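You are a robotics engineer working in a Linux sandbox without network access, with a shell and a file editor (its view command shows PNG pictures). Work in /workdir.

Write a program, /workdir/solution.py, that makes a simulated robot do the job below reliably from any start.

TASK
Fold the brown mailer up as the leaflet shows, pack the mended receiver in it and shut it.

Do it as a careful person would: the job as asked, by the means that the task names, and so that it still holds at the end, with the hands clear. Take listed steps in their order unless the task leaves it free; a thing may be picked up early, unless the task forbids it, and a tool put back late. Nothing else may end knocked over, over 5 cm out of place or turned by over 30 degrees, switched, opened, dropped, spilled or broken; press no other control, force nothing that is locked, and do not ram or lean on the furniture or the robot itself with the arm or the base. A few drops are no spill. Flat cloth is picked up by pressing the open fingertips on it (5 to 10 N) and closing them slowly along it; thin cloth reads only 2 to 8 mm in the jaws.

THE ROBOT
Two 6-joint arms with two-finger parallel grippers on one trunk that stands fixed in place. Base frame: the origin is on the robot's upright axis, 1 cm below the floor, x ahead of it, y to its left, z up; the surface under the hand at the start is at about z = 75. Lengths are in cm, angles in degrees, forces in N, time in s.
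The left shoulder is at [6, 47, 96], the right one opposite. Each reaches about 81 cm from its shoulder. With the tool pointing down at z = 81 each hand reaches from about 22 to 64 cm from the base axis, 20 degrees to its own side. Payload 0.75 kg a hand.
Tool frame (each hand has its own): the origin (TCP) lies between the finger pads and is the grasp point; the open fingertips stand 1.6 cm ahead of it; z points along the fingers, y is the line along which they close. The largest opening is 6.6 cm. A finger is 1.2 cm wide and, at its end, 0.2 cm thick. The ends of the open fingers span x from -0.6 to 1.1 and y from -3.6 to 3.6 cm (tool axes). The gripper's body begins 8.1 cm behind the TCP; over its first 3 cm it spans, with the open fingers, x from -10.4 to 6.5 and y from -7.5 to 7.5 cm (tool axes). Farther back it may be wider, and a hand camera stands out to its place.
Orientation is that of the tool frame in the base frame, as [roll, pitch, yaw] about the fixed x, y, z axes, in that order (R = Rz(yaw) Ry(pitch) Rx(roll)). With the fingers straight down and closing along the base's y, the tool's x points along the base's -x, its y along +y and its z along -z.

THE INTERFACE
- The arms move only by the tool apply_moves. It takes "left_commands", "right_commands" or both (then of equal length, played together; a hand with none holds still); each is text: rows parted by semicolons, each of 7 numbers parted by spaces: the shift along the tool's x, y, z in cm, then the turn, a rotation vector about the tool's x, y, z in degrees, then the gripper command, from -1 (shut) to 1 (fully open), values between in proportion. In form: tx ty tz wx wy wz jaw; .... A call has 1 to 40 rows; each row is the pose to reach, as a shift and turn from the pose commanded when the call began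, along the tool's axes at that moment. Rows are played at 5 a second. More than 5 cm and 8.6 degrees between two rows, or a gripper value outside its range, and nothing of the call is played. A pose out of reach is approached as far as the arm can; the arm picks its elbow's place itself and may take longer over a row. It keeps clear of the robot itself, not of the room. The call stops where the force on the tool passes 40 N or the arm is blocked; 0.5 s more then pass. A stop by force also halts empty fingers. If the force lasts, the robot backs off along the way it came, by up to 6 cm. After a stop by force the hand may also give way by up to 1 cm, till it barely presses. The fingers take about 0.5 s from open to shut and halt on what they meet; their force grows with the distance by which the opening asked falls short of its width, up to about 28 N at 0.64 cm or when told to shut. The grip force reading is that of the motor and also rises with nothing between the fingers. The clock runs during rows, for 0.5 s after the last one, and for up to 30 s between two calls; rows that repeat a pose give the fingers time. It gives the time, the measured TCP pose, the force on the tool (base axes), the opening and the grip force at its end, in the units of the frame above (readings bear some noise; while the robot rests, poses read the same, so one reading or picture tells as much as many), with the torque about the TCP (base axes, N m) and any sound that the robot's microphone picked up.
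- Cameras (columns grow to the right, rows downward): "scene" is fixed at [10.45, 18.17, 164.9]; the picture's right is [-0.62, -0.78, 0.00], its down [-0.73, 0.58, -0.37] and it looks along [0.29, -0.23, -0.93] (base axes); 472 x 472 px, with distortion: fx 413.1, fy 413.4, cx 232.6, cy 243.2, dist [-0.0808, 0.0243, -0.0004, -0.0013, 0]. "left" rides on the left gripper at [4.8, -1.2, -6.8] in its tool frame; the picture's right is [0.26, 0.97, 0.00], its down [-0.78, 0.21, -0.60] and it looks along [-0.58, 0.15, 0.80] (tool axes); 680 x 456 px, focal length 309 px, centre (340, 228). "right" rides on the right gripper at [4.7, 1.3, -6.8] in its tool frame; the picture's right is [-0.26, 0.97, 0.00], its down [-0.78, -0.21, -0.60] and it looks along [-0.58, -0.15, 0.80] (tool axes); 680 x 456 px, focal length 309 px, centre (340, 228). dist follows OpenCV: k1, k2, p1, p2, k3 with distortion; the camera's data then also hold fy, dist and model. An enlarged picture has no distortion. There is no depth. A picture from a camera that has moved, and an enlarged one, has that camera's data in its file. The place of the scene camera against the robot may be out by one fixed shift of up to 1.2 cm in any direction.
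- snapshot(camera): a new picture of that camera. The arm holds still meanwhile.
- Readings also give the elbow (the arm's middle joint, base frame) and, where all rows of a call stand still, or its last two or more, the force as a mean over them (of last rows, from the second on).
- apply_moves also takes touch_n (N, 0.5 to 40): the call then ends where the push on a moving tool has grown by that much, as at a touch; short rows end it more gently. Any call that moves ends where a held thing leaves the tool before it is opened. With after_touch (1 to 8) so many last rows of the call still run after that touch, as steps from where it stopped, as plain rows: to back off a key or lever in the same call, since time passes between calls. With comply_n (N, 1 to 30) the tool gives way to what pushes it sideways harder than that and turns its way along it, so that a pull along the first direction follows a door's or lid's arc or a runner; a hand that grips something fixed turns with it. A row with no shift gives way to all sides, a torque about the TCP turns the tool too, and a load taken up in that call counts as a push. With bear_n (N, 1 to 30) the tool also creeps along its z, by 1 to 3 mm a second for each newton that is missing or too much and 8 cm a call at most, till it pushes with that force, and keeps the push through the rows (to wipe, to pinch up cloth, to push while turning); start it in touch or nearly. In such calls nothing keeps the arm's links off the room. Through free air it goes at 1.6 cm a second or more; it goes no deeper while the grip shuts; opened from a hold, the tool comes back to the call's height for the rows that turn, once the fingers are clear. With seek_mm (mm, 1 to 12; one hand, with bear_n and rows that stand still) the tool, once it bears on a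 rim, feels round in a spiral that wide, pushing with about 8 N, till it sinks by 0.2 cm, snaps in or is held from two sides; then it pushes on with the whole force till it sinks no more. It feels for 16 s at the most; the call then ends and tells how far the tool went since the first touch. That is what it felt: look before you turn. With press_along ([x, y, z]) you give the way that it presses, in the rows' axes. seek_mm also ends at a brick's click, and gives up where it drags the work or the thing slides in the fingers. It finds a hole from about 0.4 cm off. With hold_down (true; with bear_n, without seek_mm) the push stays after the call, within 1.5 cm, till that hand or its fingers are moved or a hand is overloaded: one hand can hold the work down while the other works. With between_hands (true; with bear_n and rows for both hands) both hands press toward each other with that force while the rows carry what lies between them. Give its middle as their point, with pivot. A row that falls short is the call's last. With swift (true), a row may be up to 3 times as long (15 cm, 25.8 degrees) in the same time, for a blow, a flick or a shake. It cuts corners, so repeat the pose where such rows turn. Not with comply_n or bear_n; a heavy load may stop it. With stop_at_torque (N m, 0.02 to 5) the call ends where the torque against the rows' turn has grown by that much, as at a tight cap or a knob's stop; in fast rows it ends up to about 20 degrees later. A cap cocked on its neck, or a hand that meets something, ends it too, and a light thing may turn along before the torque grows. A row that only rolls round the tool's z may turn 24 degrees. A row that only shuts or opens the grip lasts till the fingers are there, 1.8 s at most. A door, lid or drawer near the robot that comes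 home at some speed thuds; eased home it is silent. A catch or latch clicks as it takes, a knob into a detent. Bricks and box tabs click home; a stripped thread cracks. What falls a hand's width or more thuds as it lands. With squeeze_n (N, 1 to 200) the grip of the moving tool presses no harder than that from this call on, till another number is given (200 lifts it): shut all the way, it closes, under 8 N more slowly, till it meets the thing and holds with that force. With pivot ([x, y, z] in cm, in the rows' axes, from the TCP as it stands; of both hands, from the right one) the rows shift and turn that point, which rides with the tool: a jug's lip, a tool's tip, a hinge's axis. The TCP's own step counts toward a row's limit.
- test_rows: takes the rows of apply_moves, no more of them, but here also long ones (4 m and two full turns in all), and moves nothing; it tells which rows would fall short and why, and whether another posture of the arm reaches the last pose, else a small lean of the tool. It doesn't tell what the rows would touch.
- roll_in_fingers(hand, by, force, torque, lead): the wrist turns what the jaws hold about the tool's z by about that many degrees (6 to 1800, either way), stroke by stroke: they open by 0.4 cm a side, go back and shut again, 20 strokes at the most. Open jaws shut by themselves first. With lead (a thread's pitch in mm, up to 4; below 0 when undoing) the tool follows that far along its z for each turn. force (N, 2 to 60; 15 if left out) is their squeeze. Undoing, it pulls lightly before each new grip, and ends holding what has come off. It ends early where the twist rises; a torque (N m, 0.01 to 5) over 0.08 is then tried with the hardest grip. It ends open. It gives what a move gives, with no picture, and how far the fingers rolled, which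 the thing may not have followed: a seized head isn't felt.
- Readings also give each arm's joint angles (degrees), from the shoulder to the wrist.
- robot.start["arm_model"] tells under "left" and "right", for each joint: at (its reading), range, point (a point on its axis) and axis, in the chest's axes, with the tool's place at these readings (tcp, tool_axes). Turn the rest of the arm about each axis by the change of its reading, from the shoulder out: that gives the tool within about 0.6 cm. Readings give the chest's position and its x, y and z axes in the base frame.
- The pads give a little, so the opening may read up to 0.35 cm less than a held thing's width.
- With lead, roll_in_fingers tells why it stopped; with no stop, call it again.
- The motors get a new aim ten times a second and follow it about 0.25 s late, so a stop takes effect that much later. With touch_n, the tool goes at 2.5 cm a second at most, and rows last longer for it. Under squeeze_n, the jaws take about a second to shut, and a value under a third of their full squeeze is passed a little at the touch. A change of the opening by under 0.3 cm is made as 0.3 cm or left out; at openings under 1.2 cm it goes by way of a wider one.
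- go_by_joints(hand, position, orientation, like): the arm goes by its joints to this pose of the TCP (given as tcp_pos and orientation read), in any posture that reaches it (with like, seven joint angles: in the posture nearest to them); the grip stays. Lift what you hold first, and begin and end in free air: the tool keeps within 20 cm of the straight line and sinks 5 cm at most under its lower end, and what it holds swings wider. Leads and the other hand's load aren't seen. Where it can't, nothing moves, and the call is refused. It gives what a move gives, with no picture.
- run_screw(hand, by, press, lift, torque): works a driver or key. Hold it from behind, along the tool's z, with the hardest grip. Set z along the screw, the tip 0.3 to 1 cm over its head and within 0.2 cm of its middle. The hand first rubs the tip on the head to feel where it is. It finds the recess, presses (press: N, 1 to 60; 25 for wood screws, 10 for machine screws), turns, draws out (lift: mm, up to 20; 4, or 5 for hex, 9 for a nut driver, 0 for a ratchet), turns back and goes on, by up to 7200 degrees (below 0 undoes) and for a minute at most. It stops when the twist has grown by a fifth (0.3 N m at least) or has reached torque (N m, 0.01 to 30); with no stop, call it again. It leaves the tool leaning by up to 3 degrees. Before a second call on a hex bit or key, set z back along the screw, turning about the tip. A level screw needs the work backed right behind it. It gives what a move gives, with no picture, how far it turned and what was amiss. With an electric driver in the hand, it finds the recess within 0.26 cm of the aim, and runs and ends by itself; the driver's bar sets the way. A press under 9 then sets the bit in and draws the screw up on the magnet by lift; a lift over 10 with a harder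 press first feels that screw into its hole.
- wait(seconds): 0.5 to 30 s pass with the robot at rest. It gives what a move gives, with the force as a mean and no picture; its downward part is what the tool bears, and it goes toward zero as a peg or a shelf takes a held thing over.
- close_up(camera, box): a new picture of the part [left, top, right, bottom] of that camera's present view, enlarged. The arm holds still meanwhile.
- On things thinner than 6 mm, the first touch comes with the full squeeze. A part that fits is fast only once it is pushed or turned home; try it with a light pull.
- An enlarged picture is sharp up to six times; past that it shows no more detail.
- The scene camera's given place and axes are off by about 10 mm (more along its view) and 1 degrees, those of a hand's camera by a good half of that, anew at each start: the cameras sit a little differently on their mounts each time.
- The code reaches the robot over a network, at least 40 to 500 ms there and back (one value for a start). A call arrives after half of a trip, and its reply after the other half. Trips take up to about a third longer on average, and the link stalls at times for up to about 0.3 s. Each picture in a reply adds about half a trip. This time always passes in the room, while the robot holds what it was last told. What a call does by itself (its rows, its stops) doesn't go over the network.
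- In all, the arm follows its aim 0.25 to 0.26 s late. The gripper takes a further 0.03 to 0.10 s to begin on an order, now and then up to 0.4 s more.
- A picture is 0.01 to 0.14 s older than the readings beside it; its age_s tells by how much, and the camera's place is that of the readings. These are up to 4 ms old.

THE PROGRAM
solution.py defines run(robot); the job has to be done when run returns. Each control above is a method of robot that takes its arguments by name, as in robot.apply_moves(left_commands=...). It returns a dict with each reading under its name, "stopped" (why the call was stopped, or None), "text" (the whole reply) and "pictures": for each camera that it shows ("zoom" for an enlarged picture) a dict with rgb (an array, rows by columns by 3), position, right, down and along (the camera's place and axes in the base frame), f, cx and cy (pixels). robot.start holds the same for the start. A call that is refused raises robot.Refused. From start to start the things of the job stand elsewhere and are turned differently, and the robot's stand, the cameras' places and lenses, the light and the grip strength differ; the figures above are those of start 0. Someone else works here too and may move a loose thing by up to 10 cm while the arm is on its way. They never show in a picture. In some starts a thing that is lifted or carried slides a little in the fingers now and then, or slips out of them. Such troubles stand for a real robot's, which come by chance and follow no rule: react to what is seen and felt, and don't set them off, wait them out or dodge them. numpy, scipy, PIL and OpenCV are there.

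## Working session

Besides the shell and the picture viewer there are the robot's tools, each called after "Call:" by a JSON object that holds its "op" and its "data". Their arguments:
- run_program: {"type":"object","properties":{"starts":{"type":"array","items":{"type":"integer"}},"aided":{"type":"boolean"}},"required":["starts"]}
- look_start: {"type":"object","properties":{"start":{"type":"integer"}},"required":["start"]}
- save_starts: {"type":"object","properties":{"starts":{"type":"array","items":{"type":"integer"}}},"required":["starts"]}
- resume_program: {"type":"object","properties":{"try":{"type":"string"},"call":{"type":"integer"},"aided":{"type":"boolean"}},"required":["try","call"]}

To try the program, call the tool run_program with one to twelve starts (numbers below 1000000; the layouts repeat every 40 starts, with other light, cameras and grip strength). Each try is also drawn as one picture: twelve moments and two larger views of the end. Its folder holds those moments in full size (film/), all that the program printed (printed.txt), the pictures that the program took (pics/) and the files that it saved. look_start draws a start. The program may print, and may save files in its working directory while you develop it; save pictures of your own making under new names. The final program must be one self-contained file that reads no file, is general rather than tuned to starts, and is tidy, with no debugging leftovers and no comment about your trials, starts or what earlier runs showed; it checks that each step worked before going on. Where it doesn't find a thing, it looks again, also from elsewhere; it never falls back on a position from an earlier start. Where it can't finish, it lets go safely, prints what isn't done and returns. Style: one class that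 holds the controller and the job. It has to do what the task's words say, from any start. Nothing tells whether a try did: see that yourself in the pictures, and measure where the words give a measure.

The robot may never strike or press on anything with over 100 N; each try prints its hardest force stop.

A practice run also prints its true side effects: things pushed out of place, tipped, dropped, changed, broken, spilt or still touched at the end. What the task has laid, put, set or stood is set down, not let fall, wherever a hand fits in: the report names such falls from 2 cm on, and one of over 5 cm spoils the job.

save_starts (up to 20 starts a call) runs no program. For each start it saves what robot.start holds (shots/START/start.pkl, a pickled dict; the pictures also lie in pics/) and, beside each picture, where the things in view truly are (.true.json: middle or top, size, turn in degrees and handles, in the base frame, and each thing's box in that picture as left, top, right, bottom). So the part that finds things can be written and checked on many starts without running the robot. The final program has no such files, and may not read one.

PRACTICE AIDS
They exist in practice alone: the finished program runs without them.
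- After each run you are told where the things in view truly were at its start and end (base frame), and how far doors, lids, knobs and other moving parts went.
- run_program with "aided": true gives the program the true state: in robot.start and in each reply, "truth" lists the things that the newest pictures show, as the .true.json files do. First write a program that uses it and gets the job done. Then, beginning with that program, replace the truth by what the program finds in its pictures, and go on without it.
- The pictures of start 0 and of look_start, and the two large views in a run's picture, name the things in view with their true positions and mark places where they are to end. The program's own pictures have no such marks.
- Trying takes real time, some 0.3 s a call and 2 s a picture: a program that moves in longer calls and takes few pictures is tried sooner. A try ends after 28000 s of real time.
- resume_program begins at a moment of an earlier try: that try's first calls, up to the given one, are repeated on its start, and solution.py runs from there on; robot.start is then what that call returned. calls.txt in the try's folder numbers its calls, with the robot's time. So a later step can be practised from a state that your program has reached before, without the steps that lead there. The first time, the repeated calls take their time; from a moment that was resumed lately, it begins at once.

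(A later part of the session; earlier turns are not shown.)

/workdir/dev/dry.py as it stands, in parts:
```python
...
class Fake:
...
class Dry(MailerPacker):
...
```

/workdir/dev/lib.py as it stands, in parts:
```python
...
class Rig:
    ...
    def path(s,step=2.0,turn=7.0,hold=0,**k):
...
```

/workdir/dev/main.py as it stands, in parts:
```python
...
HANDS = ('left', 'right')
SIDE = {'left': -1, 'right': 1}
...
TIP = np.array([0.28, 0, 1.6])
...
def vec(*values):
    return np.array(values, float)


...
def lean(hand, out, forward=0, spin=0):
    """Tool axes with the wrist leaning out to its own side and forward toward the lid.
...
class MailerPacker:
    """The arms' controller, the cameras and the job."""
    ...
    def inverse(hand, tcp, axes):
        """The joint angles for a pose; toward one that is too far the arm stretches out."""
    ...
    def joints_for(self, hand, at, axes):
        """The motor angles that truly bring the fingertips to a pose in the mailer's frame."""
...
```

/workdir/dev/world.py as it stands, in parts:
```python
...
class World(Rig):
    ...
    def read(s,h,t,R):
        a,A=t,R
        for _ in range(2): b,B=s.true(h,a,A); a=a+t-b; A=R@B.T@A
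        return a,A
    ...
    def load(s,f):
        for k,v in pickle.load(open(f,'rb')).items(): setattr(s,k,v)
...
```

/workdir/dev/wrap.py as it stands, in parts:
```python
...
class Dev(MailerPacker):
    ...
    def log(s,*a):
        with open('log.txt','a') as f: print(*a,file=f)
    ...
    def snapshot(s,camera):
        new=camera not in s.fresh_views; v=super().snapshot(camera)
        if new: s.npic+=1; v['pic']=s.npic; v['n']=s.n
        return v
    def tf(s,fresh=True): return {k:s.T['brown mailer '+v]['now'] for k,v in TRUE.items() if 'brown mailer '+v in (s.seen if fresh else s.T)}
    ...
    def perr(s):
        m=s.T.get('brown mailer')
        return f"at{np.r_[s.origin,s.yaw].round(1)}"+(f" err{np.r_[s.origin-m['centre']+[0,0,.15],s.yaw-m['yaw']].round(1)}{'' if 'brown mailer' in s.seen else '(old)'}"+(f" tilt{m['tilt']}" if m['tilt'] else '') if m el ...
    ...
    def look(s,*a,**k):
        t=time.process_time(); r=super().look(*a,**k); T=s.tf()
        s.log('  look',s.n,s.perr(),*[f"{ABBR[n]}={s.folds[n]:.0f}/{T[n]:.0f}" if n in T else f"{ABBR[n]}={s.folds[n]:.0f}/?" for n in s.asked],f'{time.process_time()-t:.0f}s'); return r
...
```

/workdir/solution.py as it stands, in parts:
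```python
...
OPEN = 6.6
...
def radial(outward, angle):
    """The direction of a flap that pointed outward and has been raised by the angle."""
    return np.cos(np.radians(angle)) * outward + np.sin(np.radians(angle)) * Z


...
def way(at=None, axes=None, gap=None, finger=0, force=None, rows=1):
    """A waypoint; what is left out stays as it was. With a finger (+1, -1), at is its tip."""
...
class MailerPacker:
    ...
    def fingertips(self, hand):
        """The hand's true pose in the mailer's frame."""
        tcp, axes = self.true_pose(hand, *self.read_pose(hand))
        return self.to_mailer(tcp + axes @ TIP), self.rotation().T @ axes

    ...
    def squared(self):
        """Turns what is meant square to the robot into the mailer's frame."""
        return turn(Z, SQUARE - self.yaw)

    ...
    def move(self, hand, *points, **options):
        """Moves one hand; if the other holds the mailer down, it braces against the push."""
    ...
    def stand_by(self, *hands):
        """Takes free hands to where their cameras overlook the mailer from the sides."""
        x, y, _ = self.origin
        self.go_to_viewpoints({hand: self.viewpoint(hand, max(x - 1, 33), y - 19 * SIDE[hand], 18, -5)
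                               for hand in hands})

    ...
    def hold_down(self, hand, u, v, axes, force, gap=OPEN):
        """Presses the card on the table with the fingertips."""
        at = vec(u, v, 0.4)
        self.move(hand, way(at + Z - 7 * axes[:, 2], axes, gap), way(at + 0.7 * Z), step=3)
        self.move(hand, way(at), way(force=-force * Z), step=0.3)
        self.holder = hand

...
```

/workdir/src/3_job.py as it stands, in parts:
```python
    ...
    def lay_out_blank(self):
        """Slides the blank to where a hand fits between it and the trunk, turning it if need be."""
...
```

```bash
cd /workdir && V=1 ./lg 097/1 2 | head -60; V=1 ./lg 097/16 7 | head -70
```

```text
#### runs/097_start1
== 2 laying the mailer out n44 clock90 real74
 look 47 at[32.9 17.4 73.6 -102.1] err[.3 .2 -.2 .9] 1s
 look 56 at[36.4 11.1 73.6 -119.8] err[.4 .5 -.2 .2] 1s
 look 63 at[35.9 10.2 73.6 -120.8] err[.4 .5 -.2 .2] 1s
 arms True at[35.8 9.9 73.5 -120.6] err[.3 .2 -.2 .4] 1s
 arms True at[35.8 9.9 73.5 -120.6] err[.3 .2 -.2 .4] 1s
== 3 folding the front wall n93 clock177 real155
 look 96 at[35.9 9.9 73.5 -120.6] err[.4 .2 -.2 .4] FW=-0/0 1s
 look 99 at[36 9.8 73.5 -120.6] err[.5 .1 -.2 .4] 0s
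  104 fold_front_wall l[0 -.8 -.5]g6.6 FW=31
  105 fold_front_wall l[0 -.5 -.4]g4.5 FW=14
 look 116 at[36.3 9.8 73.5 -123] err[.4 .3 -.2 1] FW=14/14 1s
 look 119 at[36.3 9.8 73.5 -123] err[.4 .2 -.2 1] 0s
  121 fold_front_wall l[.1 .2 0]g6.6 FW=48
  122 fold_front_wall l[.1 -.5 .2]g4.7 FW=144 lfe=-19 rfe=-19
  123 fold_front_wall l[0 -.3 -.1]g4.6 FW=150 lfe=-41 rfe=-41
  125 fold_front_wall l[-.1 0 .1]g5.5 FW=93 lfe=-36 rfe=-36
 look 133 at[36.3 9.9 73.5 -123.4] err[.4 .4 -.2 .6] FW=94/93 1s
== 4 folding the back wall n133 clock302 real277
 look 133 at[36.3 9.9 73.5 -123.4] err[.4 .4 -.2 .6] BW=-1/0 FW=94/93 LID=1/0 1s
 look 133 at[36.3 9.9 73.5 -123.4] err[.4 .4 -.2 .6] FW=94/93 1s
  136 hold_front l[0 0 0]g0.2 FW=90
 look 143 at[34.3 9.9 73.5 -90.8] err[.3 .3 -.2 .2] FW=90/90 1s
 look 147 at[34.5 9.8 73.5 -90.8] err[.4 .2 -.2 .2] 0s
  151 crack_back_wall r[0 .3 .2]g0.2 FW=97
  152 release r[0 0 0]g3.3 FW=93
 look 155 at[34.7 9.8 73.5 -91.6] err[.4 .4 -.9 .4] tilt6 BW=28/0 FW=86/? 1s
  156 hold_down r[-.1 .1 .2]g2.5 lw=3
  157 hold_down r[.1 .1 .2]g2.5 FW=86 BW=9 lw=10
  158 crack_back_wall l[.1 0 0]g3.3 BW=75 LID=4 lw=14
  159 crack_back_wall l[.1 0 .2]g6.6 BW=32 LID=1 lw=5
 look 166 at[34.4 9.4 73.5 -92.4] err[.4 .2 -.2 .6] BW=32/? FW=85/85 LID=3/? 1s
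 look 169 at[34.5 9.5 73.5 -92.4] err[.4 .2 -.2 .6] 0s
  172 fold_back_wall l[-.2 .2 -.2]g3.4 BW=118 lw=13
  173 fold_back_wall l[0 0 .2]g4.0 lw=5
  174 fold_back_wall l[-.1 .1 0]g0.0 BW=57
  175 fold_back_wall l[-.1 1.5 .9]g0.0 BW=142 LID=20 lbe=-8 lw=1 rbe=-8
  177 fold_back_wall l[.1 0 .2]g0.0 FW=79 BW=89 lbe=-13 rbe=-13
  179 travel l[.1 .1 .1]g6.6 LID=8
 look 184 at[34.5 9.5 73.5 -92.4] err[.4 .2 -.2 .6] BW=91/? FW=80/? LID=6/? 1s
== 5 folding the left ears n184 clock474 real460
 look 184 at[34.5 9.5 73.5 -92.4] err[.4 .2 -.2 .6] FW=80/? 1s
  187 hold_front r[0 -.2 0]g0.2 FW=90
 look 190 at[37.7 10 73.5 -89.6] err[.4 .3 -.2 .4] BW=88/87 lbe=-12/? lfe=-36/-36 LID=6/7 1s
  192 fold_ear l[.1 .1 0]g0.0 BW=79 lbe=150
  194 fold_ear l[.1 0 .1]g0.0 lbe=86
  195 fold_ear l[-.1 -.1 -.1]g0.0 lfe=-32
  196 fold_ear l[.1 -.3 .1]g0.0 lfe=149
  198 fold_ear l[0 0 .2]g0.0 lfe=86
 look 200 at[37.7 9.8 73.5 -90.4] err[.3 .2 -.2 .6] BW=80/79 lbe=87/86 lfe=86/86 LID=6/7 1s
== 6 folding the right ears n200 clock536 real540
 look 205 at[37.8 9.8 73.5 -90.4] err[.4 .2 -.2 .6] FW=90/? 1s
 look 209 at[37.9 10 73.5 -90.4] err[.3 .4 -.2 .6] BW=79/79 LID=7/7 rbe=-15/-13 rfe=-35/-36 1s
  211 fold_ear r[0 .1 .1]g0.0 rbe=155
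  213 fold_ear r[.1 -.1 0]g0.0 rbe=89
  214 fold_ear r[.2 .2 0]g0.0 rfe=-61
  215 fold_ear r[-.5 -.9 .1]g0.0 rfe=-36
 look 219 at[37.9 10 73.5 -90.8] err[.4 .3 -.2 .2] BW=80/79 LID=6/7 rbe=91/89 rfe=-38/-36 1s
  220 fold_ear r[.1 .2 -0]g0.0 rfe=-63
#### runs/097_start16
== 7 folding the right side wall n192 clock491 real522
 look 192 at[37.7 4.1 74.6 -90.8] err[-.4 0 -.3 .2] BW=80/79 LID=6/8 rI=11/? rO=-2/0 rT=-7/? 0s
  194 erect_back_wall r[.3 .3 .3]g0.0 FW=92 BW=93 LID=11 rw=7
  195 erect_back_wall r[0 -.1 -.1]g0.0 BW=90 LID=8 rw=1
  197 raise_side_wall l[-.1 .1 -.1]g0.2 BW=87
  198 raise_side_wall r[.5 .6 .2]g0.0 rO=6 rT=5 rI=4
  199 raise_side_wall l[-.4 .3 -.1]g0.2 rO=11 rT=8
  200 raise_side_wall r[-.2 -.2 .1]g4.6 rfe=89 rO=81 rT=16
  201 raise_side_wall r[-.3 -.5 -.2]g5.6 rbe=90 rO=90 rT=64 rI=13
  202 latch_side_wall r[-.3 0 .2]g2.4 rT=98 rI=54
  203 latch_side_wall r[-.3 0 .1]g2.4 rI=60
  204 latch_side_wall r[-.4 -.5 .1]g1.7 rT=83 rI=84
  205 latch_side_wall r[-.5 -.6 .5]g1.6 FW=89 rI=88
  206 latch_side_wall r[.1 0 .1]g2.3 rT=70 rI=108
 look 211 at[37.8 4.1 74.6 -91.2] err[-.4 -.1 -.3 -.2] BW=87/86 LID=7/8 rI=96/107 rO=92/90 rT=92/70 0s
== 8 folding the left side wall n211 clock550 real605
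 look 216 at[37.8 4.2 74.6 -90.4] err[-.4 0 -.3 .6] FW=90/? 1s
 look 220 at[37.6 4.2 74.6 -90.4] err[-.5 0 -.3 -.4] BW=88/86 lI=8/? lO=-5/1 lT=-2/? LID=7/8 0s
  221 raise_side_wall l[0 -.1 0]g0.0 rI=106
  223 raise_side_wall l[-.3 .2 .1]g0.0 lO=6 lT=4 lI=4 rO=83 rT=56 rI=78
  224 raise_side_wall r[.2 .2 -0]g0.2 lO=12
  225 raise_side_wall l[.1 -.2 0]g4.6 lO=81 lT=15
  226 raise_side_wall l[.3 -.4 0]g5.7 lfe=90 lbe=90 lO=90 lT=62 lI=13
  227 latch_side_wall l[.5 -.1 .2]g2.5 lT=98 lI=55
  228 latch_side_wall l[.5 -.1 .3]g2.3 lI=62
  229 latch_side_wall l[.8 -.6 .3]g1.9 lT=94 lI=68
  230 latch_side_wall l[.9 -.6 .8]g2.0 lI=71
  231 latch_side_wall l[-.1 -.1 0]g2.4 lT=80 lI=100
 !! 233 ['heard: click']
  233 latch_side_wall l[-.1 0 .2]g0.3 lT=85 lI=94
 look 236 at[37.9 3.8 74.6 -90] err[-.2 -.1 -.3 0] BW=90/87 lI=104/94 lO=79/90 lT=84/85 LID=5/8 1s
  240 latch_side_wall l[-.1 -.1 -.2]g2.2 LID=5
  245 latch_side_wall l[-.1 -.2 .2]g0.4 lT=88 lI=91
 look 248 at[37.5 3.9 74.6 -89.4] err[-.4 0 -.3 -.4] BW=91/88 lI=104/91 lO=79/89 lT=84/88 LID=2/5 0s
  257 latch_side_wall l[-.3 0 .1]g0.5 lT=95 lI=84
 look 260 at[37.3 3.8 74.6 -89] err[-.5 -.1 -.3 0] BW=89/89 lI=104/84 lO=79/90 lT=84/95 LID=4/5 0s
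  265 latch_side_wall l[-.1 -.2 -.3]g0.9 lI=87
  267 latch_side_wall l[0 0 -0]g2.4 lT=92
 look 272 at[37.3 3.8 74.6 -89] err[-.4 -.1 -.3 0] BW=90/89 lI=104/87 lO=79/90 lT=84/92 LID=3/5 1s
 look 284 at[37.1 3.9 74.6 -88.8] err[-.6 0 -.3 .2] BW=88/89 lI=103/88 lO=79/90 lT=85/92 LID=6/5 0s
  296 release r[.1 -.1 -.1]g3.3 rbe=87 rO=51 rI=62
END n298 clock812 real949 FW=90 BW=89 LID=5 lfe=89 lbe=89 lO=90 lT=92 lI=88 rfe=90 rbe=87 rO=51 rT=55 rI=62
```

```bash
cd /workdir && V=2 ./lg 097/5 2 2 | head -20; grep -h -B3 -A1 '!!' runs/097_start5/log.txt runs/097_start8/log.txt | cut -c1-220 | tail -22; for s in 1 2 5 8 12 16; do grep '^==' runs/097_start$s/log.txt | sed 's/.*clock\([0-9]*\).*/\1/' | xargs; done
```

```text
#### runs/097_start5
== 2 laying the mailer out n45 clock74 real64
  46 travel l[0 -.1 0]g6.6 r[-.2 0 .2]g6.4
 look 48 at[28 12.1 73.1 -106.1] err[0 -.2 0 -.1] 1s
  49 lay_out_blank l[0 0 -0]g0.0 r[-.1 0 .1]g0.0
  50 lay_out_blank l[0 .1 .2]g0.0 r[-.1 0 .3]g0.0
 !! 51 stopped in row 4 (left hand): the force on the tool passed its limit at 40 N (the readings []
 TROUBLE 53 RuntimeError: stopped in row 4 (left hand): the force on the tool passed its limit at 40 N (the readings are from after the stop); the commanded pose ['lay_out_blank']
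  56 let_go l[0 -.1 -0]g1.9
  57 withdraw l[0 0 0]g1.9
  58 travel l[-.1 .1 -0]g6.6
  59 let_go r[0 0 -0]g2.0
  60 withdraw r[.1 -.1 -0]g2.0
  61 travel r[-.1 0 .1]g6.6
 look 63 at[29.6 12.4 73.1 -109.1] err[0 -.1 0 -.1] 1s
  64 lay_out_blank l[-.1 0 .1]g0.0 r[0 .2 -0]g0.0
  65 lay_out_blank l[-.1 0 .2]g0.0 r[-.2 .2 .3]g0.0
  66 lay_out_blank l[-.2 .2 .3]g0.0 r[-.1 .4 .3]g0.0
  67 lay_out_blank l[-.3 .5 .3]g0.0 r[-.1 .8 .3]g0.0
  68 lay_out_blank l[.2 0 -0]g0.0 r[-.2 0 .2]g0.0
    . 49 lay_out_blank l[ 0. -0. -0.]g0.0 r[-0.1  0.   0.1]g0.0
    . 50 lay_out_blank l[-0.   0.1  0.2]g0.0 r[-0.1  0.   0.3]g0.0
  !! 51 stopped in row 4 (left hand): the force on the tool passed its limit at 40 N (the readings []
  TROUBLE 53 RuntimeError: stopped in row 4 (left hand): the force on the tool passed its limit at 40 N (the readings are from after the stop); the commanded pose  ['lay_out_blank']
--
== 5 folding the left ears n175 clock390 real397
  look 175 at[ 31.5  11.7  73.  -93.2] err[-0.  -0.1 -0.1 -0.2] FW=78/? 1s
    . 176 hold_front r[-0.1  0.1  0. ]g3.3
  !! 177  ["right hand out of reach, approached as far as the arm can: row 9 (row 9: the arm would meet the robot's body; "]
  TROUBLE 179 RuntimeError: a pose was out of reach ['fold_ears', 'hold_front', 'move']
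--
    . 173 fold_ear r[ 0. -0. -0.]g0.0
    . 174 fold_ear r[-0.   0.2  0.1]g0.0 rbe=157
    . 176 fold_ear r[-0.   0.   0.1]g0.0 rbe=91
  !! 177  ['right hand out of reach, approached as far as the arm can: row 9 (row 9: joint 4 at its end (1 is at the shoul']
  TROUBLE 179 RuntimeError: a pose was out of reach ['fold_ears', 'fold_ear', 'move']
--
    . 191 hold_front l[-0.1 -0.1  0. ]g3.3
    . 192 hold_front l[-0. -0. -0.]g0.2
  look 193 at[ 38.4  11.9  73.  -94.5] err[ 0.4 -0.3 -0.3 -0.5] BW=78/78 LID=8/8 rbe=92/91 rfe=-32/-35 1s
  !! 194  ['right hand out of reach, approached as far as the arm can: row 23 (row 23: joint 4 at its end (1 is at the sho']
  TROUBLE 196 RuntimeError: a pose was out of reach ['fold_ears', 'fold_ear', 'move']
2 37 90 177 302 474 536
2 32 76 172 294 457 517
2 32 74 160 226 390 471
2 41 111 180 249 400 458
2 33 78 159 348 513 572
2 34 77 142 205 369 428 491 550
```

```bash
cd /workdir && ls runs/097_start5; sed -n 50,53p runs/097_start5/calls.txt | cut -c1-900; python3 - <<'E'
import sys; sys.path.insert(0,'/workdir/dev')
from dry import *
g=MailerPacker(Fake())
for h in HANDS:
 for y in (4,13):
  for yaw in (-95,-85):
    g.origin=vec(38,y,74.5); g.yaw=yaw
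    print(h,y,yaw,[(f,g.joints_for(h,vec(SIDE[h]*u,v,z),lean(h,50,f,-90))[3:5].round().astype(int).tolist()) for u,v,z in ((10,-8,1),(16,-11,6.4)) for f in (-25,-18,-10)])
E
```

```text
calls.txt
end.pkl
film
film.png
log.txt
pics
printed.txt
rec.pkl
solution.py
step0.pkl
step1.pkl
step2.pkl
step3.pkl
step4.pkl
step5.pkl
step6.pkl
50 86.1 s apply_moves
51 87.5 s apply_moves
52 88.3 s go_by_joints
53 89.2 s go_by_joints
left 4 -95 [(-25, [139, 44]), (-18, [127, 43]), (-10, [114, 43]), (-25, [126, 43]), (-18, [113, 43]), (-10, [101, 44])]
left 4 -85 [(-25, [164, 45]), (-18, [152, 43]), (-10, [139, 41]), (-25, [159, 43]), (-18, [145, 41]), (-10, [130, 40])]
left 13 -95 [(-25, [124, 51]), (-18, [113, 49]), (-10, [101, 48]), (-25, [101, 49]), (-18, [91, 49]), (-10, [81, 51])]
left 13 -85 [(-25, [149, 55]), (-18, [137, 51]), (-10, [125, 49]), (-25, [132, 50]), (-18, [119, 48]), (-10, [106, 47])]
right 4 -95 [(-25, [174, 34]), (-18, [160, 33]), (-10, [144, 33]), (-25, [174, 34]), (-18, [159, 32]), (-10, [142, 32])]
right 4 -85 [(-25, [147, 36]), (-18, [133, 35]), (-10, [118, 36]), (-25, [139, 36]), (-18, [125, 36]), (-10, [111, 37])]
right 13 -95 [(-25, [-175, 22]), (-18, [166, 21]), (-10, [144, 21]), (-25, [-173, 24]), (-18, [169, 22]), (-10, [147, 23])]
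right 13 -85 [(-25, [150, 24]), (-18, [132, 25]), (-10, [115, 27]), (-25, [148, 26]), (-18, [130, 27]), (-10, [114, 29])]
```

```bash
cd /workdir && python3 - <<'E'
import sys; sys.path.insert(0,'/workdir/dev')
from dry import *
d=pickle.load(open('runs/097_start5/step2.pkl','rb'))
g=Dry(58,-20,(0,0,0),(0,0,0)); g.__dict__.update({k:v for k,v in d.items() if k!='reading'})
print(g.leaflet,g.table_side)
n=[0]
def play(rows,**k):
    n[0]+=1
    if n[0] in(3,4):
        for h in rows:
            for p,R,gap in (rows[h][-2:-1] if n[0]==3 else rows[h][:5]): print(n[0],h,(p+R@TIP).round(1),g.inverse(h,p,R).round())
    Dry.play(g,rows)
g.play=play; g.lay_out_blank(); print(g.out)
E
```

```text
[59.41 -0.07] [-22.9    0.09]
3 left [30.8 24.4 72.8] [  26.   27.  132.   68.   30. -131.]
3 right [27.1  0.1 72.2] [ 58.  42.  98.  48.  25. -74.]
4 left [32.1 24.  73. ] [  25.   28.  130.   66.   31. -129.]
4 left [33.1 24.  73. ] [  24.   28.  129.   65.   31. -128.]
4 left [34.  24.1 73. ] [  24.   29.  127.   63.   31. -126.]
4 left [34.7 23.9 73. ] [  23.   29.  126.   62.   32. -125.]
4 left [35.3 23.8 73. ] [  23.   30.  124.   60.   32. -124.]
4 right [28.6  0.6 72.8] [ 57.  42.  97.  48.  25. -73.]
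4 right [29.3  0.4 72.8] [ 57.  42.  97.  48.  25. -73.]
4 right [29.9  0.3 72.9] [ 56.  42.  96.  48.  25. -73.]
4 right [29.9  0.3 72.9] [ 56.  42.  96.  47.  25. -73.]
4 right [30.   0.4 72.9] [ 56.  42.  96.  47.  26. -73.]
{}
```

```bash
cd /workdir && V=2 ./lg 097/12 3 3 | grep -v 'travel\|withdraw\|release\|hold_down'; V=2 ./lg 097/1 3 3 | grep -v 'travel\|withdraw\|release\|hold_down' | head -10;  for s in 2 5 8 16; do V=2 ./lg 097/$s 3 3 | grep 'fold_front\|look' | sed -n 2,7p; done
```

```text
#### runs/097_start12
== 3 folding the front wall n94 clock159 real147
 look 97 at[35.4 10.9 74.6 -122.4] err[.3 .2 -.1 -.4] FW=-2/0 1s
 look 100 at[35.4 10.8 74.6 -122] err[.3 .1 -.1 -0] 0s
  101 fold_front_wall l[0 -.2 -.2]g6.6
  102 fold_front_wall l[.1 .1 .1]g6.6
  103 fold_front_wall l[-.4 1.7 .5]g6.6
  104 fold_front_wall l[.1 -.1 -0]g6.6
  105 fold_front_wall l[0 .8 .4]g6.6
  106 fold_front_wall l[.1 -.5 -.4]g4.6
  107 fold_front_wall l[-.1 -1.3 -1.6]g4.6
  109 fold_front_wall l[0 -.1 0]g5.5
  110 fold_front_wall l[0 0 .1]g5.5
 look 117 at[35.6 10.9 74.6 -124.2] err[.4 .2 -.1 -.2] FW=0/0 1s
 look 120 at[35.6 10.9 74.6 -124.2] err[.3 .2 -.1 -.2] 0s
  121 fold_front_wall l[-.1 -.2 -.2]g6.6
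  122 fold_front_wall l[.1 .1 .1]g6.6
  123 fold_front_wall l[-.3 1.6 .5]g6.6
  124 fold_front_wall l[.1 -.2 -0]g6.6
  125 fold_front_wall l[-.2 .7 .5]g6.6 FW=6
  126 fold_front_wall l[0 -.5 -.4]g4.6
  127 fold_front_wall l[-.2 -1.3 -1.6]g4.6
  129 fold_front_wall l[0 -.1 .1]g5.5
  130 fold_front_wall l[0 0 .1]g5.5
 look 137 at[35.7 10.9 74.6 -126] err[.3 .2 -.1 -0] FW=6/6 1s
 look 140 at[35.5 10.6 74.6 -126] err[.1 -.1 -.1 -0] 0s
  141 fold_front_wall l[0 -.1 -.1]g6.6
  142 fold_front_wall l[0 .2 .1]g6.6
  143 fold_front_wall l[-.1 .5 .1]g6.6 FW=35
  144 fold_front_wall l[.1 .4 .1]g6.6 FW=14
  145 fold_front_wall l[0 .3 -.2]g6.6 FW=45
  146 fold_front_wall l[0 -.5 .2]g4.7 FW=145 lfe=-21 rfe=-21
  147 fold_front_wall l[0 -.4 -.1]g4.6 FW=151 lfe=-43 rfe=-43
  149 fold_front_wall l[0 -.1 0]g5.5 FW=94 lfe=-38 rfe=-38
  150 fold_front_wall l[.1 0 .1]g5.5
 look 157 at[35.6 10.9 74.6 -126.4] err[.2 .2 -.1 -.4] FW=94/94 1s
#### runs/097_start1
== 3 folding the front wall n93 clock177 real155
 look 96 at[35.9 9.9 73.5 -120.6] err[.4 .2 -.2 .4] FW=-0/0 1s
 look 99 at[36 9.8 73.5 -120.6] err[.5 .1 -.2 .4] 0s
  100 fold_front_wall l[-.1 -.2 -.2]g6.6
  101 fold_front_wall l[-.1 0 -.1]g6.6
  102 fold_front_wall l[-.5 1.8 .5]g6.6
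  103 fold_front_wall l[.1 -.3 -.2]g6.6
  104 fold_front_wall l[0 -.8 -.5]g6.6 FW=31
  105 fold_front_wall l[0 -.5 -.4]g4.5 FW=14
 look 103 at[37.2 6.7 74.1 -107.8] err[.1 -.6 -.3 .2] 0s
  104 fold_front_wall l[-.1 -.1 -.1]g6.5
  105 fold_front_wall l[.1 0 .1]g6.6
  106 fold_front_wall l[-1.1 2.2 .4]g6.5
  107 fold_front_wall l[-.1 -.1 0]g6.6
  108 fold_front_wall l[-.8 1 .4]g6.5 FW=7
 look 107 at[35.6 12.1 73 -128.2] err[.2 -.2 -.1 .8] 0s
  108 fold_front_wall l[0 0 .1]g6.6
  109 fold_front_wall l[0 -.1 -.1]g6.6
  110 fold_front_wall l[-.2 .1 -.2]g6.6 FW=27
  111 fold_front_wall l[.1 0 -.1]g6.6 FW=6
  112 fold_front_wall l[.2 -.3 -.2]g6.6 FW=38
 look 91 at[38.5 12.3 73 -92.9] err[.5 -.5 -.3 .1] 0s
  92 fold_front_wall l[.1 0 0]g6.6
  93 fold_front_wall l[.1 -.1 0]g6.6
  94 fold_front_wall l[0 -.2 -.3]g6.6 FW=25
  95 fold_front_wall l[0 -.1 -.1]g6.6 FW=8
  96 fold_front_wall l[-.1 -.1 -.1]g6.6 FW=44
 look 89 at[37.4 6 74.6 -112.6] err[-.4 0 -.3 .4] 0s
  90 fold_front_wall l[-.2 -.1 -.2]g6.6
  91 fold_front_wall l[-.1 .1 .2]g6.6
  92 fold_front_wall l[-.3 .1 -.2]g6.6 FW=24
  93 fold_front_wall l[0 .2 .1]g6.6 FW=7
  94 fold_front_wall l[0 -.1 -.3]g6.6 FW=39
```

```bash
cd /workdir && sed -i "s#dev/wrap.py; echo \"def run#dev/wrap.py \$3; echo \"def run#" build && cat > dev/x_fw.py <<'E'
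class Exp(Dev):
    def fold_front_wall(self):
        hand, hinge, length = 'left', vec(-2.2, -5.15, 0.15), 5.3
        def edge(angle, tilt, depth=0, push=0, lift=0, clear=0, out=0):
            axes, along, normal = lean(hand, out, tilt), radial(-V, angle), radial(-V, angle + 90)
            inward = axes[:, 2] if axes[:, 2] @ normal < 0 and angle < 130 else -along
            return way(hinge + (length + clear) * along - 0.15 * normal + depth * inward, axes,
                       np.interp(angle, (45, 90), (OPEN, 4.6)), -1, lift * normal - push * along)
        def beside(clear, height, tilt, force=None):
            return way(hinge - (length + clear) * V + height * Z, lean(hand, 0, tilt), OPEN, -1, force)
        def tip():
            p,R=self.fingertips(hand); return (p-R[:,1]*3.3-hinge+length*V+.15*Z).round(2)
        self.stand_by(*HANDS); self.look('front')
        self.hold_down('right', 3, 2.9, self.squared() @ lean('right', 42), 16, 2.5)
        self.look()
        self.move(hand, beside(0.6, 4, -10), beside(0.6, 1, -10), step=3)
        for f in (0,2,4,6,9):
            self.move(hand, beside(0.6, -0.11, -10,-f*Z), step=0.3); self.log('down',f,tip(),self.reading['left_contact_force'])
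        for push,down,step in ((6.4,2,.2),(6.4,5,.2),(9,2,.2),(9,5,.2),(6.4,2,.6),(9,5,.6)):
            self.move(hand, beside(0.6, 1, -10,0), step=1); self.look()
            self.move(hand, beside(0.3, -0.11, -10), way(force=-down * Z), step=0.3); t0=tip()
            self.move(hand,beside(0, -0.11, -10, push * V - .75*down * Z), step=0.3); t1=tip(); f=self.reading['left_contact_force']
            self.snapshot('left')
            self.move(hand, edge(9, -10, 0, push, 3.0), step=step, swing=3)
            self.log('TRY',push,down,step,t0,t1,f,tip(),self.tf().get('front'))
            self.move(hand, edge(9,-10,clear=.7)); self.log('   rest',self.tf().get('front'))
        return True
E
./build dev "resume='097_start12/step3',until=4,cls=Exp" dev/x_fw.py; tail -3 solution.py
```

```text
            self.move(hand, edge(9,-10,clear=.7)); self.log('   rest',self.tf().get('front'))
        return True
def run(robot): devrun(robot,resume='097_start12/step3',until=4,cls=Exp)
```

Call:
{"op": "resume_program", "data": {"try": "097_start12", "call": 94, "aided": true}}

```text
start 12: the program ran to its end; ended at 237 s after 57 calls; force stops 0; side effects: none; picture: runs/098_start12/film.png
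truly, at the start (base frame, cm): brown mailer middle [31.8, 9.4, 74.8], turned -74.0 degrees; mended receiver middle [48.7, -4.2, 75.9], turned -76.0 degrees; brown mailer inside top [32.1, 9.5, 75.0], turned -74.0 degrees; brown mailer right inner wall middle [36.3, -6.9, 74.8], turned to -0.0 degrees (shut 90.0, open 0.0); brown mailer right wall top middle [35.5, -4.1, 74.8], turned to -0.0 degrees (shut 90.0, open 0.0); brown mailer right outer wall middle [34.7, -1.2, 74.8], turned to -0.0 degrees (shut 90.0, open 0.0); brown mailer right front ear middle [27.1, -2.5, 74.8], turned to -0.0 degrees (shut 90.0, open 0.0); brown mailer left back ear middle [36.4, 21.3, 74.8], turned to 0.0 degrees (shut 90.0, open 0.0); brown mailer left lid wing middle [44.3, 22.3, 74.8], turned to 0.0 degrees (shut 90.0, open 0.0); brown mailer right back ear middle [41.9, 1.6, 74.8], turned to 0.0 degrees (shut 90.0, open 0.0); brown mailer left wall top middle [28.0, 22.8, 74.8], turned to -0.0 degrees (shut 90.0, open 0.0); brown mailer left outer wall middle [28.8, 20.0, 74.8], turned to -0.0 degrees (shut 90.0, open 0.0); brown mailer left inner wall middle [27.2, 25.6, 74.8], turned to -0.0 degrees (shut 90.0, open 0.0); brown mailer back wall middle [39.3, 11.5, 74.8], turned to -0.0 degrees (shut 90.0, open 0.0); racing wheel middle [33.0, -30.6, 78.3], turned 5.0 degrees; brown mailer lid middle [46.6, 13.5, 74.8], turned to -0.0 degrees (shut 90.0, open 0.0)
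truly, at the end (base frame, cm): brown mailer middle [36.3, 10.2, 74.8], turned -128.0 degrees; mended receiver middle [56.9, -13.9, 75.9], turned -95.0 degrees; brown mailer inside top [36.6, 9.9, 75.0], turned -128.0 degrees; brown mailer front wall middle [30.2, 15.0, 74.8], turned to 0.2 degrees (shut 90.0, open 0.0); brown mailer left front ear middle [36.6, 22.9, 74.8], turned to 0.0 degrees (shut 90.0, open 0.0); brown mailer right front ear middle [23.9, 6.9, 74.9], turned to 0.0 degrees (shut 90.0, open 0.0); brown mailer left outer wall middle [43.1, 18.8, 74.8], turned to 0.0 degrees (shut 90.0, open 0.0); brown mailer right outer wall middle [29.4, 1.6, 74.9], turned to 0.3 degrees (shut 90.0, open 0.0); brown mailer left wall top middle [45.0, 21.1, 74.8], turned to 0.5 degrees (shut 90.0, open 0.0); brown mailer back wall middle [42.4, 5.3, 74.8], turned to -0.0 degrees (shut 90.0, open 0.0); brown mailer right wall top middle [27.6, -0.8, 74.9], turned to 0.2 degrees (shut 90.0, open 0.0); brown mailer left inner wall middle [46.8, 23.4, 74.9], turned to -0.0 degrees (shut 90.0, open 0.0); brown mailer left back ear middle [48.6, 13.4, 74.8], turned to 0.0 degrees (shut 90.0, open 0.0); brown mailer right back ear middle [35.9, -2.6, 74.8], turned to 0.1 degrees (shut 90.0, open 0.0); brown mailer right inner wall middle [25.8, -3.0, 74.9], turned to -0.0 degrees (shut 90.0, open 0.0); brown mailer right lid wing middle [42.8, -6.6, 74.8], turned to 0.0 degrees (shut 90.0, open 0.0)
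truly, parts that move: brown mailer right inner wall turns from 90 (shut) to 0 (open) degrees: -0 at the start, -0 to -0 on the way, -0 at the end; brown mailer right wall top turns from 90 (shut) to 0 (open) degrees: -0 at the start, -0 to 0.2 on the way, 0.2 at the end; brown mailer right outer wall turns from 90 (shut) to 0 (open) degrees: -0 at the start, -0 to 0.3 on the way, 0.3 at the end; brown mailer right front ear turns from 90 (shut) to 0 (open) degrees: -0 at the start, -0 to -0 on the way, 0 at the end; brown mailer left back ear turns from 90 (shut) to 0 (open) degrees: 0 at the start, 0 to 0 on the way, 0 at the end; brown mailer left lid wing turns from 90 (shut) to 0 (open) degrees: 0 at the start, 0 to 0 on the way, 0 at the end; brown mailer right back ear turns from 90 (shut) to 0 (open) degrees: 0 at the start, 0 to 0.1 on the way, 0.1 at the end; brown mailer left wall top turns from 90 (shut) to 0 (open) degrees: -0 at the start, -0 to 0.6 on the way, 0.5 at the end
The receiver is packed and the mailer is shut.
```

```bash
cd /workdir && ./lg 098/12
```

```text
#### runs/098_start12
== 3 folding the front wall n94 clock159 real0
 look 97 at[35.4 10.9 74.6 -122.4] err[.3 .2 -.1 -.4] FW=-0/0 1s
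 look 100 at[35.5 10.9 74.6 -122.2] err[.4 .2 -.1 -.2] 0s
down 0 [.07 -.75 .06] [-.6, .4, 9.1]
down 2 [.06 -.76 .06] [-1.4, 1.2, 11.7]
down 4 [.06 -.79 .06] [.4, .3, 9.6]
down 6 [.06 -.79 .06] [1.1, -1.7, 14.4]
down 9 [.06 -.78 .06] [1.6, -1.6, 14.7]
 look 108 at[35.4 10.5 74.6 -122.4] err[.3 -.2 -.1 -.4] 0s
TRY 6.4 2 .2 [.02 -.36 .08] [.09 .02 .08] [-15.6, 12.0, 14.0] [.06 .06 .54] 5.0
 rest .2
 look 115 at[35.4 10.6 74.6 -122.6] err[.3 0 -.1 .4] 0s
TRY 6.4 5 .2 [-.08 -.39 .08] [-.01 .13 .15] [-12.9, 10.5, 6.9] [-.03 .16 .55] 4.5
 rest .4
 look 122 at[35.4 10.5 74.6 -123] err[.3 -.1 -.1 -0] 0s
TRY 9 2 .2 [-.08 -.36 .05] [-.28 .52 .14] [-10.5, 12.7, -.7] [-.35 .55 .64] 5.8
 rest .3
 look 129 at[35.7 10.2 74.6 -125.4] err[.2 -.2 -.1 -.4] 0s
TRY 9 5 .2 [.04 -.45 .06] [-.19 .42 .21] [-13.1, 11.7, .1] [-.19 .44 .52] 4.3
 rest .3
 look 136 at[35.8 9.7 74.6 -127] err[0 -.5 -.1 -0] 0s
TRY 6.4 2 .6 [-.06 -.46 .07] [.04 .05 .08] [-15.2, 15.3, 11.7] [.04 .07 .47] 4.5
 rest .4
 look 143 at[35.8 9.7 74.6 -127.2] err[0 -.5 -.1 -.2] 0s
TRY 9 5 .6 [-.07 -.45 .09] [-.07 .13 .15] [-15.0, 15.4, .1] [-.25 .4 .53] 4.3
 rest .2
END n151 clock237 real87
```

```bash
cd /workdir && python3 - <<'E'
s=open('dev/x_fw.py').read(); a=s.index("        for f in (0,2,4,6,9)")
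s=s[:a]+'''        for push,down,step in ((6.4,2,.2),):
            self.move(hand, beside(0.4, 1, -10,0), step=1)
            self.move(hand, beside(0.3, -0.11, -10), way(force=-down * Z),beside(0, -0.11, -10, push * V - .75*down * Z), step=0.3); self.log('TRY',tip(),self.fingertips('right')[0].round(2))
            self.snapshot('left')
            for a,t in ((5,-10),(10,-10),(15,-8.5),(20,-7),(25,-5),(29,-3)):
                self.move(hand, edge(a, t, 0, push, min(3.8,.38*a)), step=step, swing=3,dwell=0); self.snapshot('left')
                self.log(a,tip(),self.tf().get('front'),self.fingertips('right')[0].round(2),self.perr(),self.reading['left_contact_force'],self.gap(hand))
            self.move(hand, edge(9,-10,clear=.7)); self.log('   rest',self.tf().get('front'))
        return True
'''
open('dev/x_fw.py','w').write(s)
E
./build dev "resume='097_start12/step3',until=4,cls=Exp" dev/x_fw.py
```

```text
(no output)
```

Call:
{"op": "resume_program", "data": {"try": "097_start12", "call": 94, "aided": true}}

```text
start 12: the program ran to its end; ended at 195 s after 26 calls; force stops 0; side effects: none; picture: runs/099_start12/film.png
truly, at the start (base frame, cm): brown mailer middle [31.8, 9.4, 74.8], turned -74.0 degrees; mended receiver middle [48.7, -4.2, 75.9], turned -76.0 degrees; brown mailer inside top [32.1, 9.5, 75.0], turned -74.0 degrees; brown mailer right inner wall middle [36.3, -6.9, 74.8], turned to -0.0 degrees (shut 90.0, open 0.0); brown mailer right wall top middle [35.5, -4.1, 74.8], turned to -0.0 degrees (shut 90.0, open 0.0); brown mailer right outer wall middle [34.7, -1.2, 74.8], turned to -0.0 degrees (shut 90.0, open 0.0); brown mailer right front ear middle [27.1, -2.5, 74.8], turned to -0.0 degrees (shut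 90.0, open 0.0); brown mailer left back ear middle [36.4, 21.3, 74.8], turned to 0.0 degrees (shut 90.0, open 0.0); brown mailer left lid wing middle [44.3, 22.3, 74.8], turned to 0.0 degrees (shut 90.0, open 0.0); brown mailer right back ear middle [41.9, 1.6, 74.8], turned to 0.0 degrees (shut 90.0, open 0.0); brown mailer left wall top middle [28.0, 22.8, 74.8], turned to -0.0 degrees (shut 90.0, open 0.0); brown mailer left outer wall middle [28.8, 20.0, 74.8], turned to -0.0 degrees (shut 90.0, open 0.0); brown mailer left inner wall middle [27.2, 25.6, 74.8], turned to -0.0 degrees (shut 90.0, open 0.0); brown mailer back wall middle [39.3, 11.5, 74.8], turned to -0.0 degrees (shut 90.0, open 0.0); racing wheel middle [33.0, -30.6, 78.3], turned 5.0 degrees; brown mailer lid middle [46.6, 13.5, 74.8], turned to -0.0 degrees (shut 90.0, open 0.0)
truly, at the end (base frame, cm): brown mailer middle [35.1, 10.8, 74.8], turned -123.0 degrees; mended receiver middle [56.9, -13.9, 75.9], turned -95.0 degrees; brown mailer inside top [35.4, 10.6, 75.0], turned -123.0 degrees; brown mailer front wall middle [28.6, 15.0, 74.8], turned to 0.0 degrees (shut 90.0, open 0.0); brown mailer left front ear middle [34.3, 23.5, 74.8], turned to 0.0 degrees (shut 90.0, open 0.0); brown mailer right front ear middle [23.1, 6.4, 74.8], turned to 0.0 degrees (shut 90.0, open 0.0); brown mailer left outer wall middle [41.1, 20.0, 74.8], turned to 0.1 degrees (shut 90.0, open 0.0); brown mailer left wall top middle [42.8, 22.5, 74.9], turned to 0.6 degrees (shut 90.0, open 0.0); brown mailer right outer wall middle [29.1, 1.6, 74.8], turned to 0.1 degrees (shut 90.0, open 0.0); brown mailer back wall middle [41.7, 6.5, 74.8], turned to 0.0 degrees (shut 90.0, open 0.0); brown mailer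 left inner wall middle [44.3, 24.9, 74.9], turned to -0.0 degrees (shut 90.0, open 0.0); brown mailer right wall top middle [27.5, -0.9, 74.8], turned to 0.2 degrees (shut 90.0, open 0.0); brown mailer left back ear middle [47.1, 15.1, 74.8], turned to 0.0 degrees (shut 90.0, open 0.0); brown mailer right back ear middle [35.9, -2.0, 74.8], turned to 0.0 degrees (shut 90.0, open 0.0); brown mailer right inner wall middle [25.9, -3.4, 74.9], turned to -0.0 degrees (shut 90.0, open 0.0); brown mailer right lid wing middle [43.1, -5.3, 74.8], turned to 0.0 degrees (shut 90.0, open 0.0)
truly, parts that move: brown mailer right inner wall turns from 90 (shut) to 0 (open) degrees: -0 at the start, -0 to -0 on the way, -0 at the end; brown mailer right wall top turns from 90 (shut) to 0 (open) degrees: -0 at the start, -0 to 0.2 on the way, 0.2 at the end; brown mailer right outer wall turns from 90 (shut) to 0 (open) degrees: -0 at the start, -0 to 0.1 on the way, 0.1 at the end; brown mailer right front ear turns from 90 (shut) to 0 (open) degrees: -0 at the start, -0 to -0 on the way, 0 at the end; brown mailer left back ear turns from 90 (shut) to 0 (open) degrees: 0 at the start, 0 to 0 on the way, 0 at the end; brown mailer left lid wing turns from 90 (shut) to 0 (open) degrees: 0 at the start, 0 to 0 on the way, 0 at the end; brown mailer right back ear turns from 90 (shut) to 0 (open) degrees: 0 at the start, 0 to 0 on the way, 0 at the end; brown mailer left wall top turns from 90 (shut) to 0 (open) degrees: -0 at the start, -0 to 0.6 on the way, 0.6 at the end
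The receiver is packed and the mailer is shut.
```

```bash
cd /workdir && ./lg 099/12
```

```text
#### runs/099_start12
== 3 folding the front wall n94 clock159 real0
 look 97 at[35.3 10.9 74.6 -122.4] err[.2 .2 -.1 -.4] FW=-2/0 1s
 look 100 at[35.4 10.8 74.6 -122.4] err[.3 .1 -.1 -.4] 0s
TRY [.02 .11 .09] [3.16 2.71 .59]
5 [-.02 .14 .21] 1.3 [3.17 2.71 .59] at[35.4 10.8 74.6 -122.4] err[.3 .1 -.1 -.4] [-8.8, 7.1, -6.3] 6.6
10 [-.07 .2 .54] 5.0 [3.17 2.72 .59] at[35.4 10.8 74.6 -122.4] err[.3 .1 -.1 .6] [-9.5, 7.3, -8.0] 6.6
15 [-.08 .24 1] 10.2 [3.19 2.71 .59] at[35.4 10.8 74.6 -122.4] err[.3 .2 -.1 .6] [-13.4, 12.6, -.4] 6.6
20 [-.1 1.53 1.86] .0 [3.21 2.57 .6] at[35.4 10.8 74.6 -122.4] err[.3 .1 -.1 .6] [-2.0, 1.5, .4] 6.6
25 [-.24 2.17 2.64] .0 [3.23 2.54 .59] at[35.4 10.8 74.6 -122.4] err[.4 .1 -.1 .6] [-3.4, 4.5, .3] 6.6
29 [-.28 2.31 2.91] .0 [3.23 2.52 .59] at[35.4 10.8 74.6 -122.4] err[.4 .1 -.1 .6] [-5.0, 5.2, 1.4] 6.6
 rest .0
END n120 clock195 real33
```

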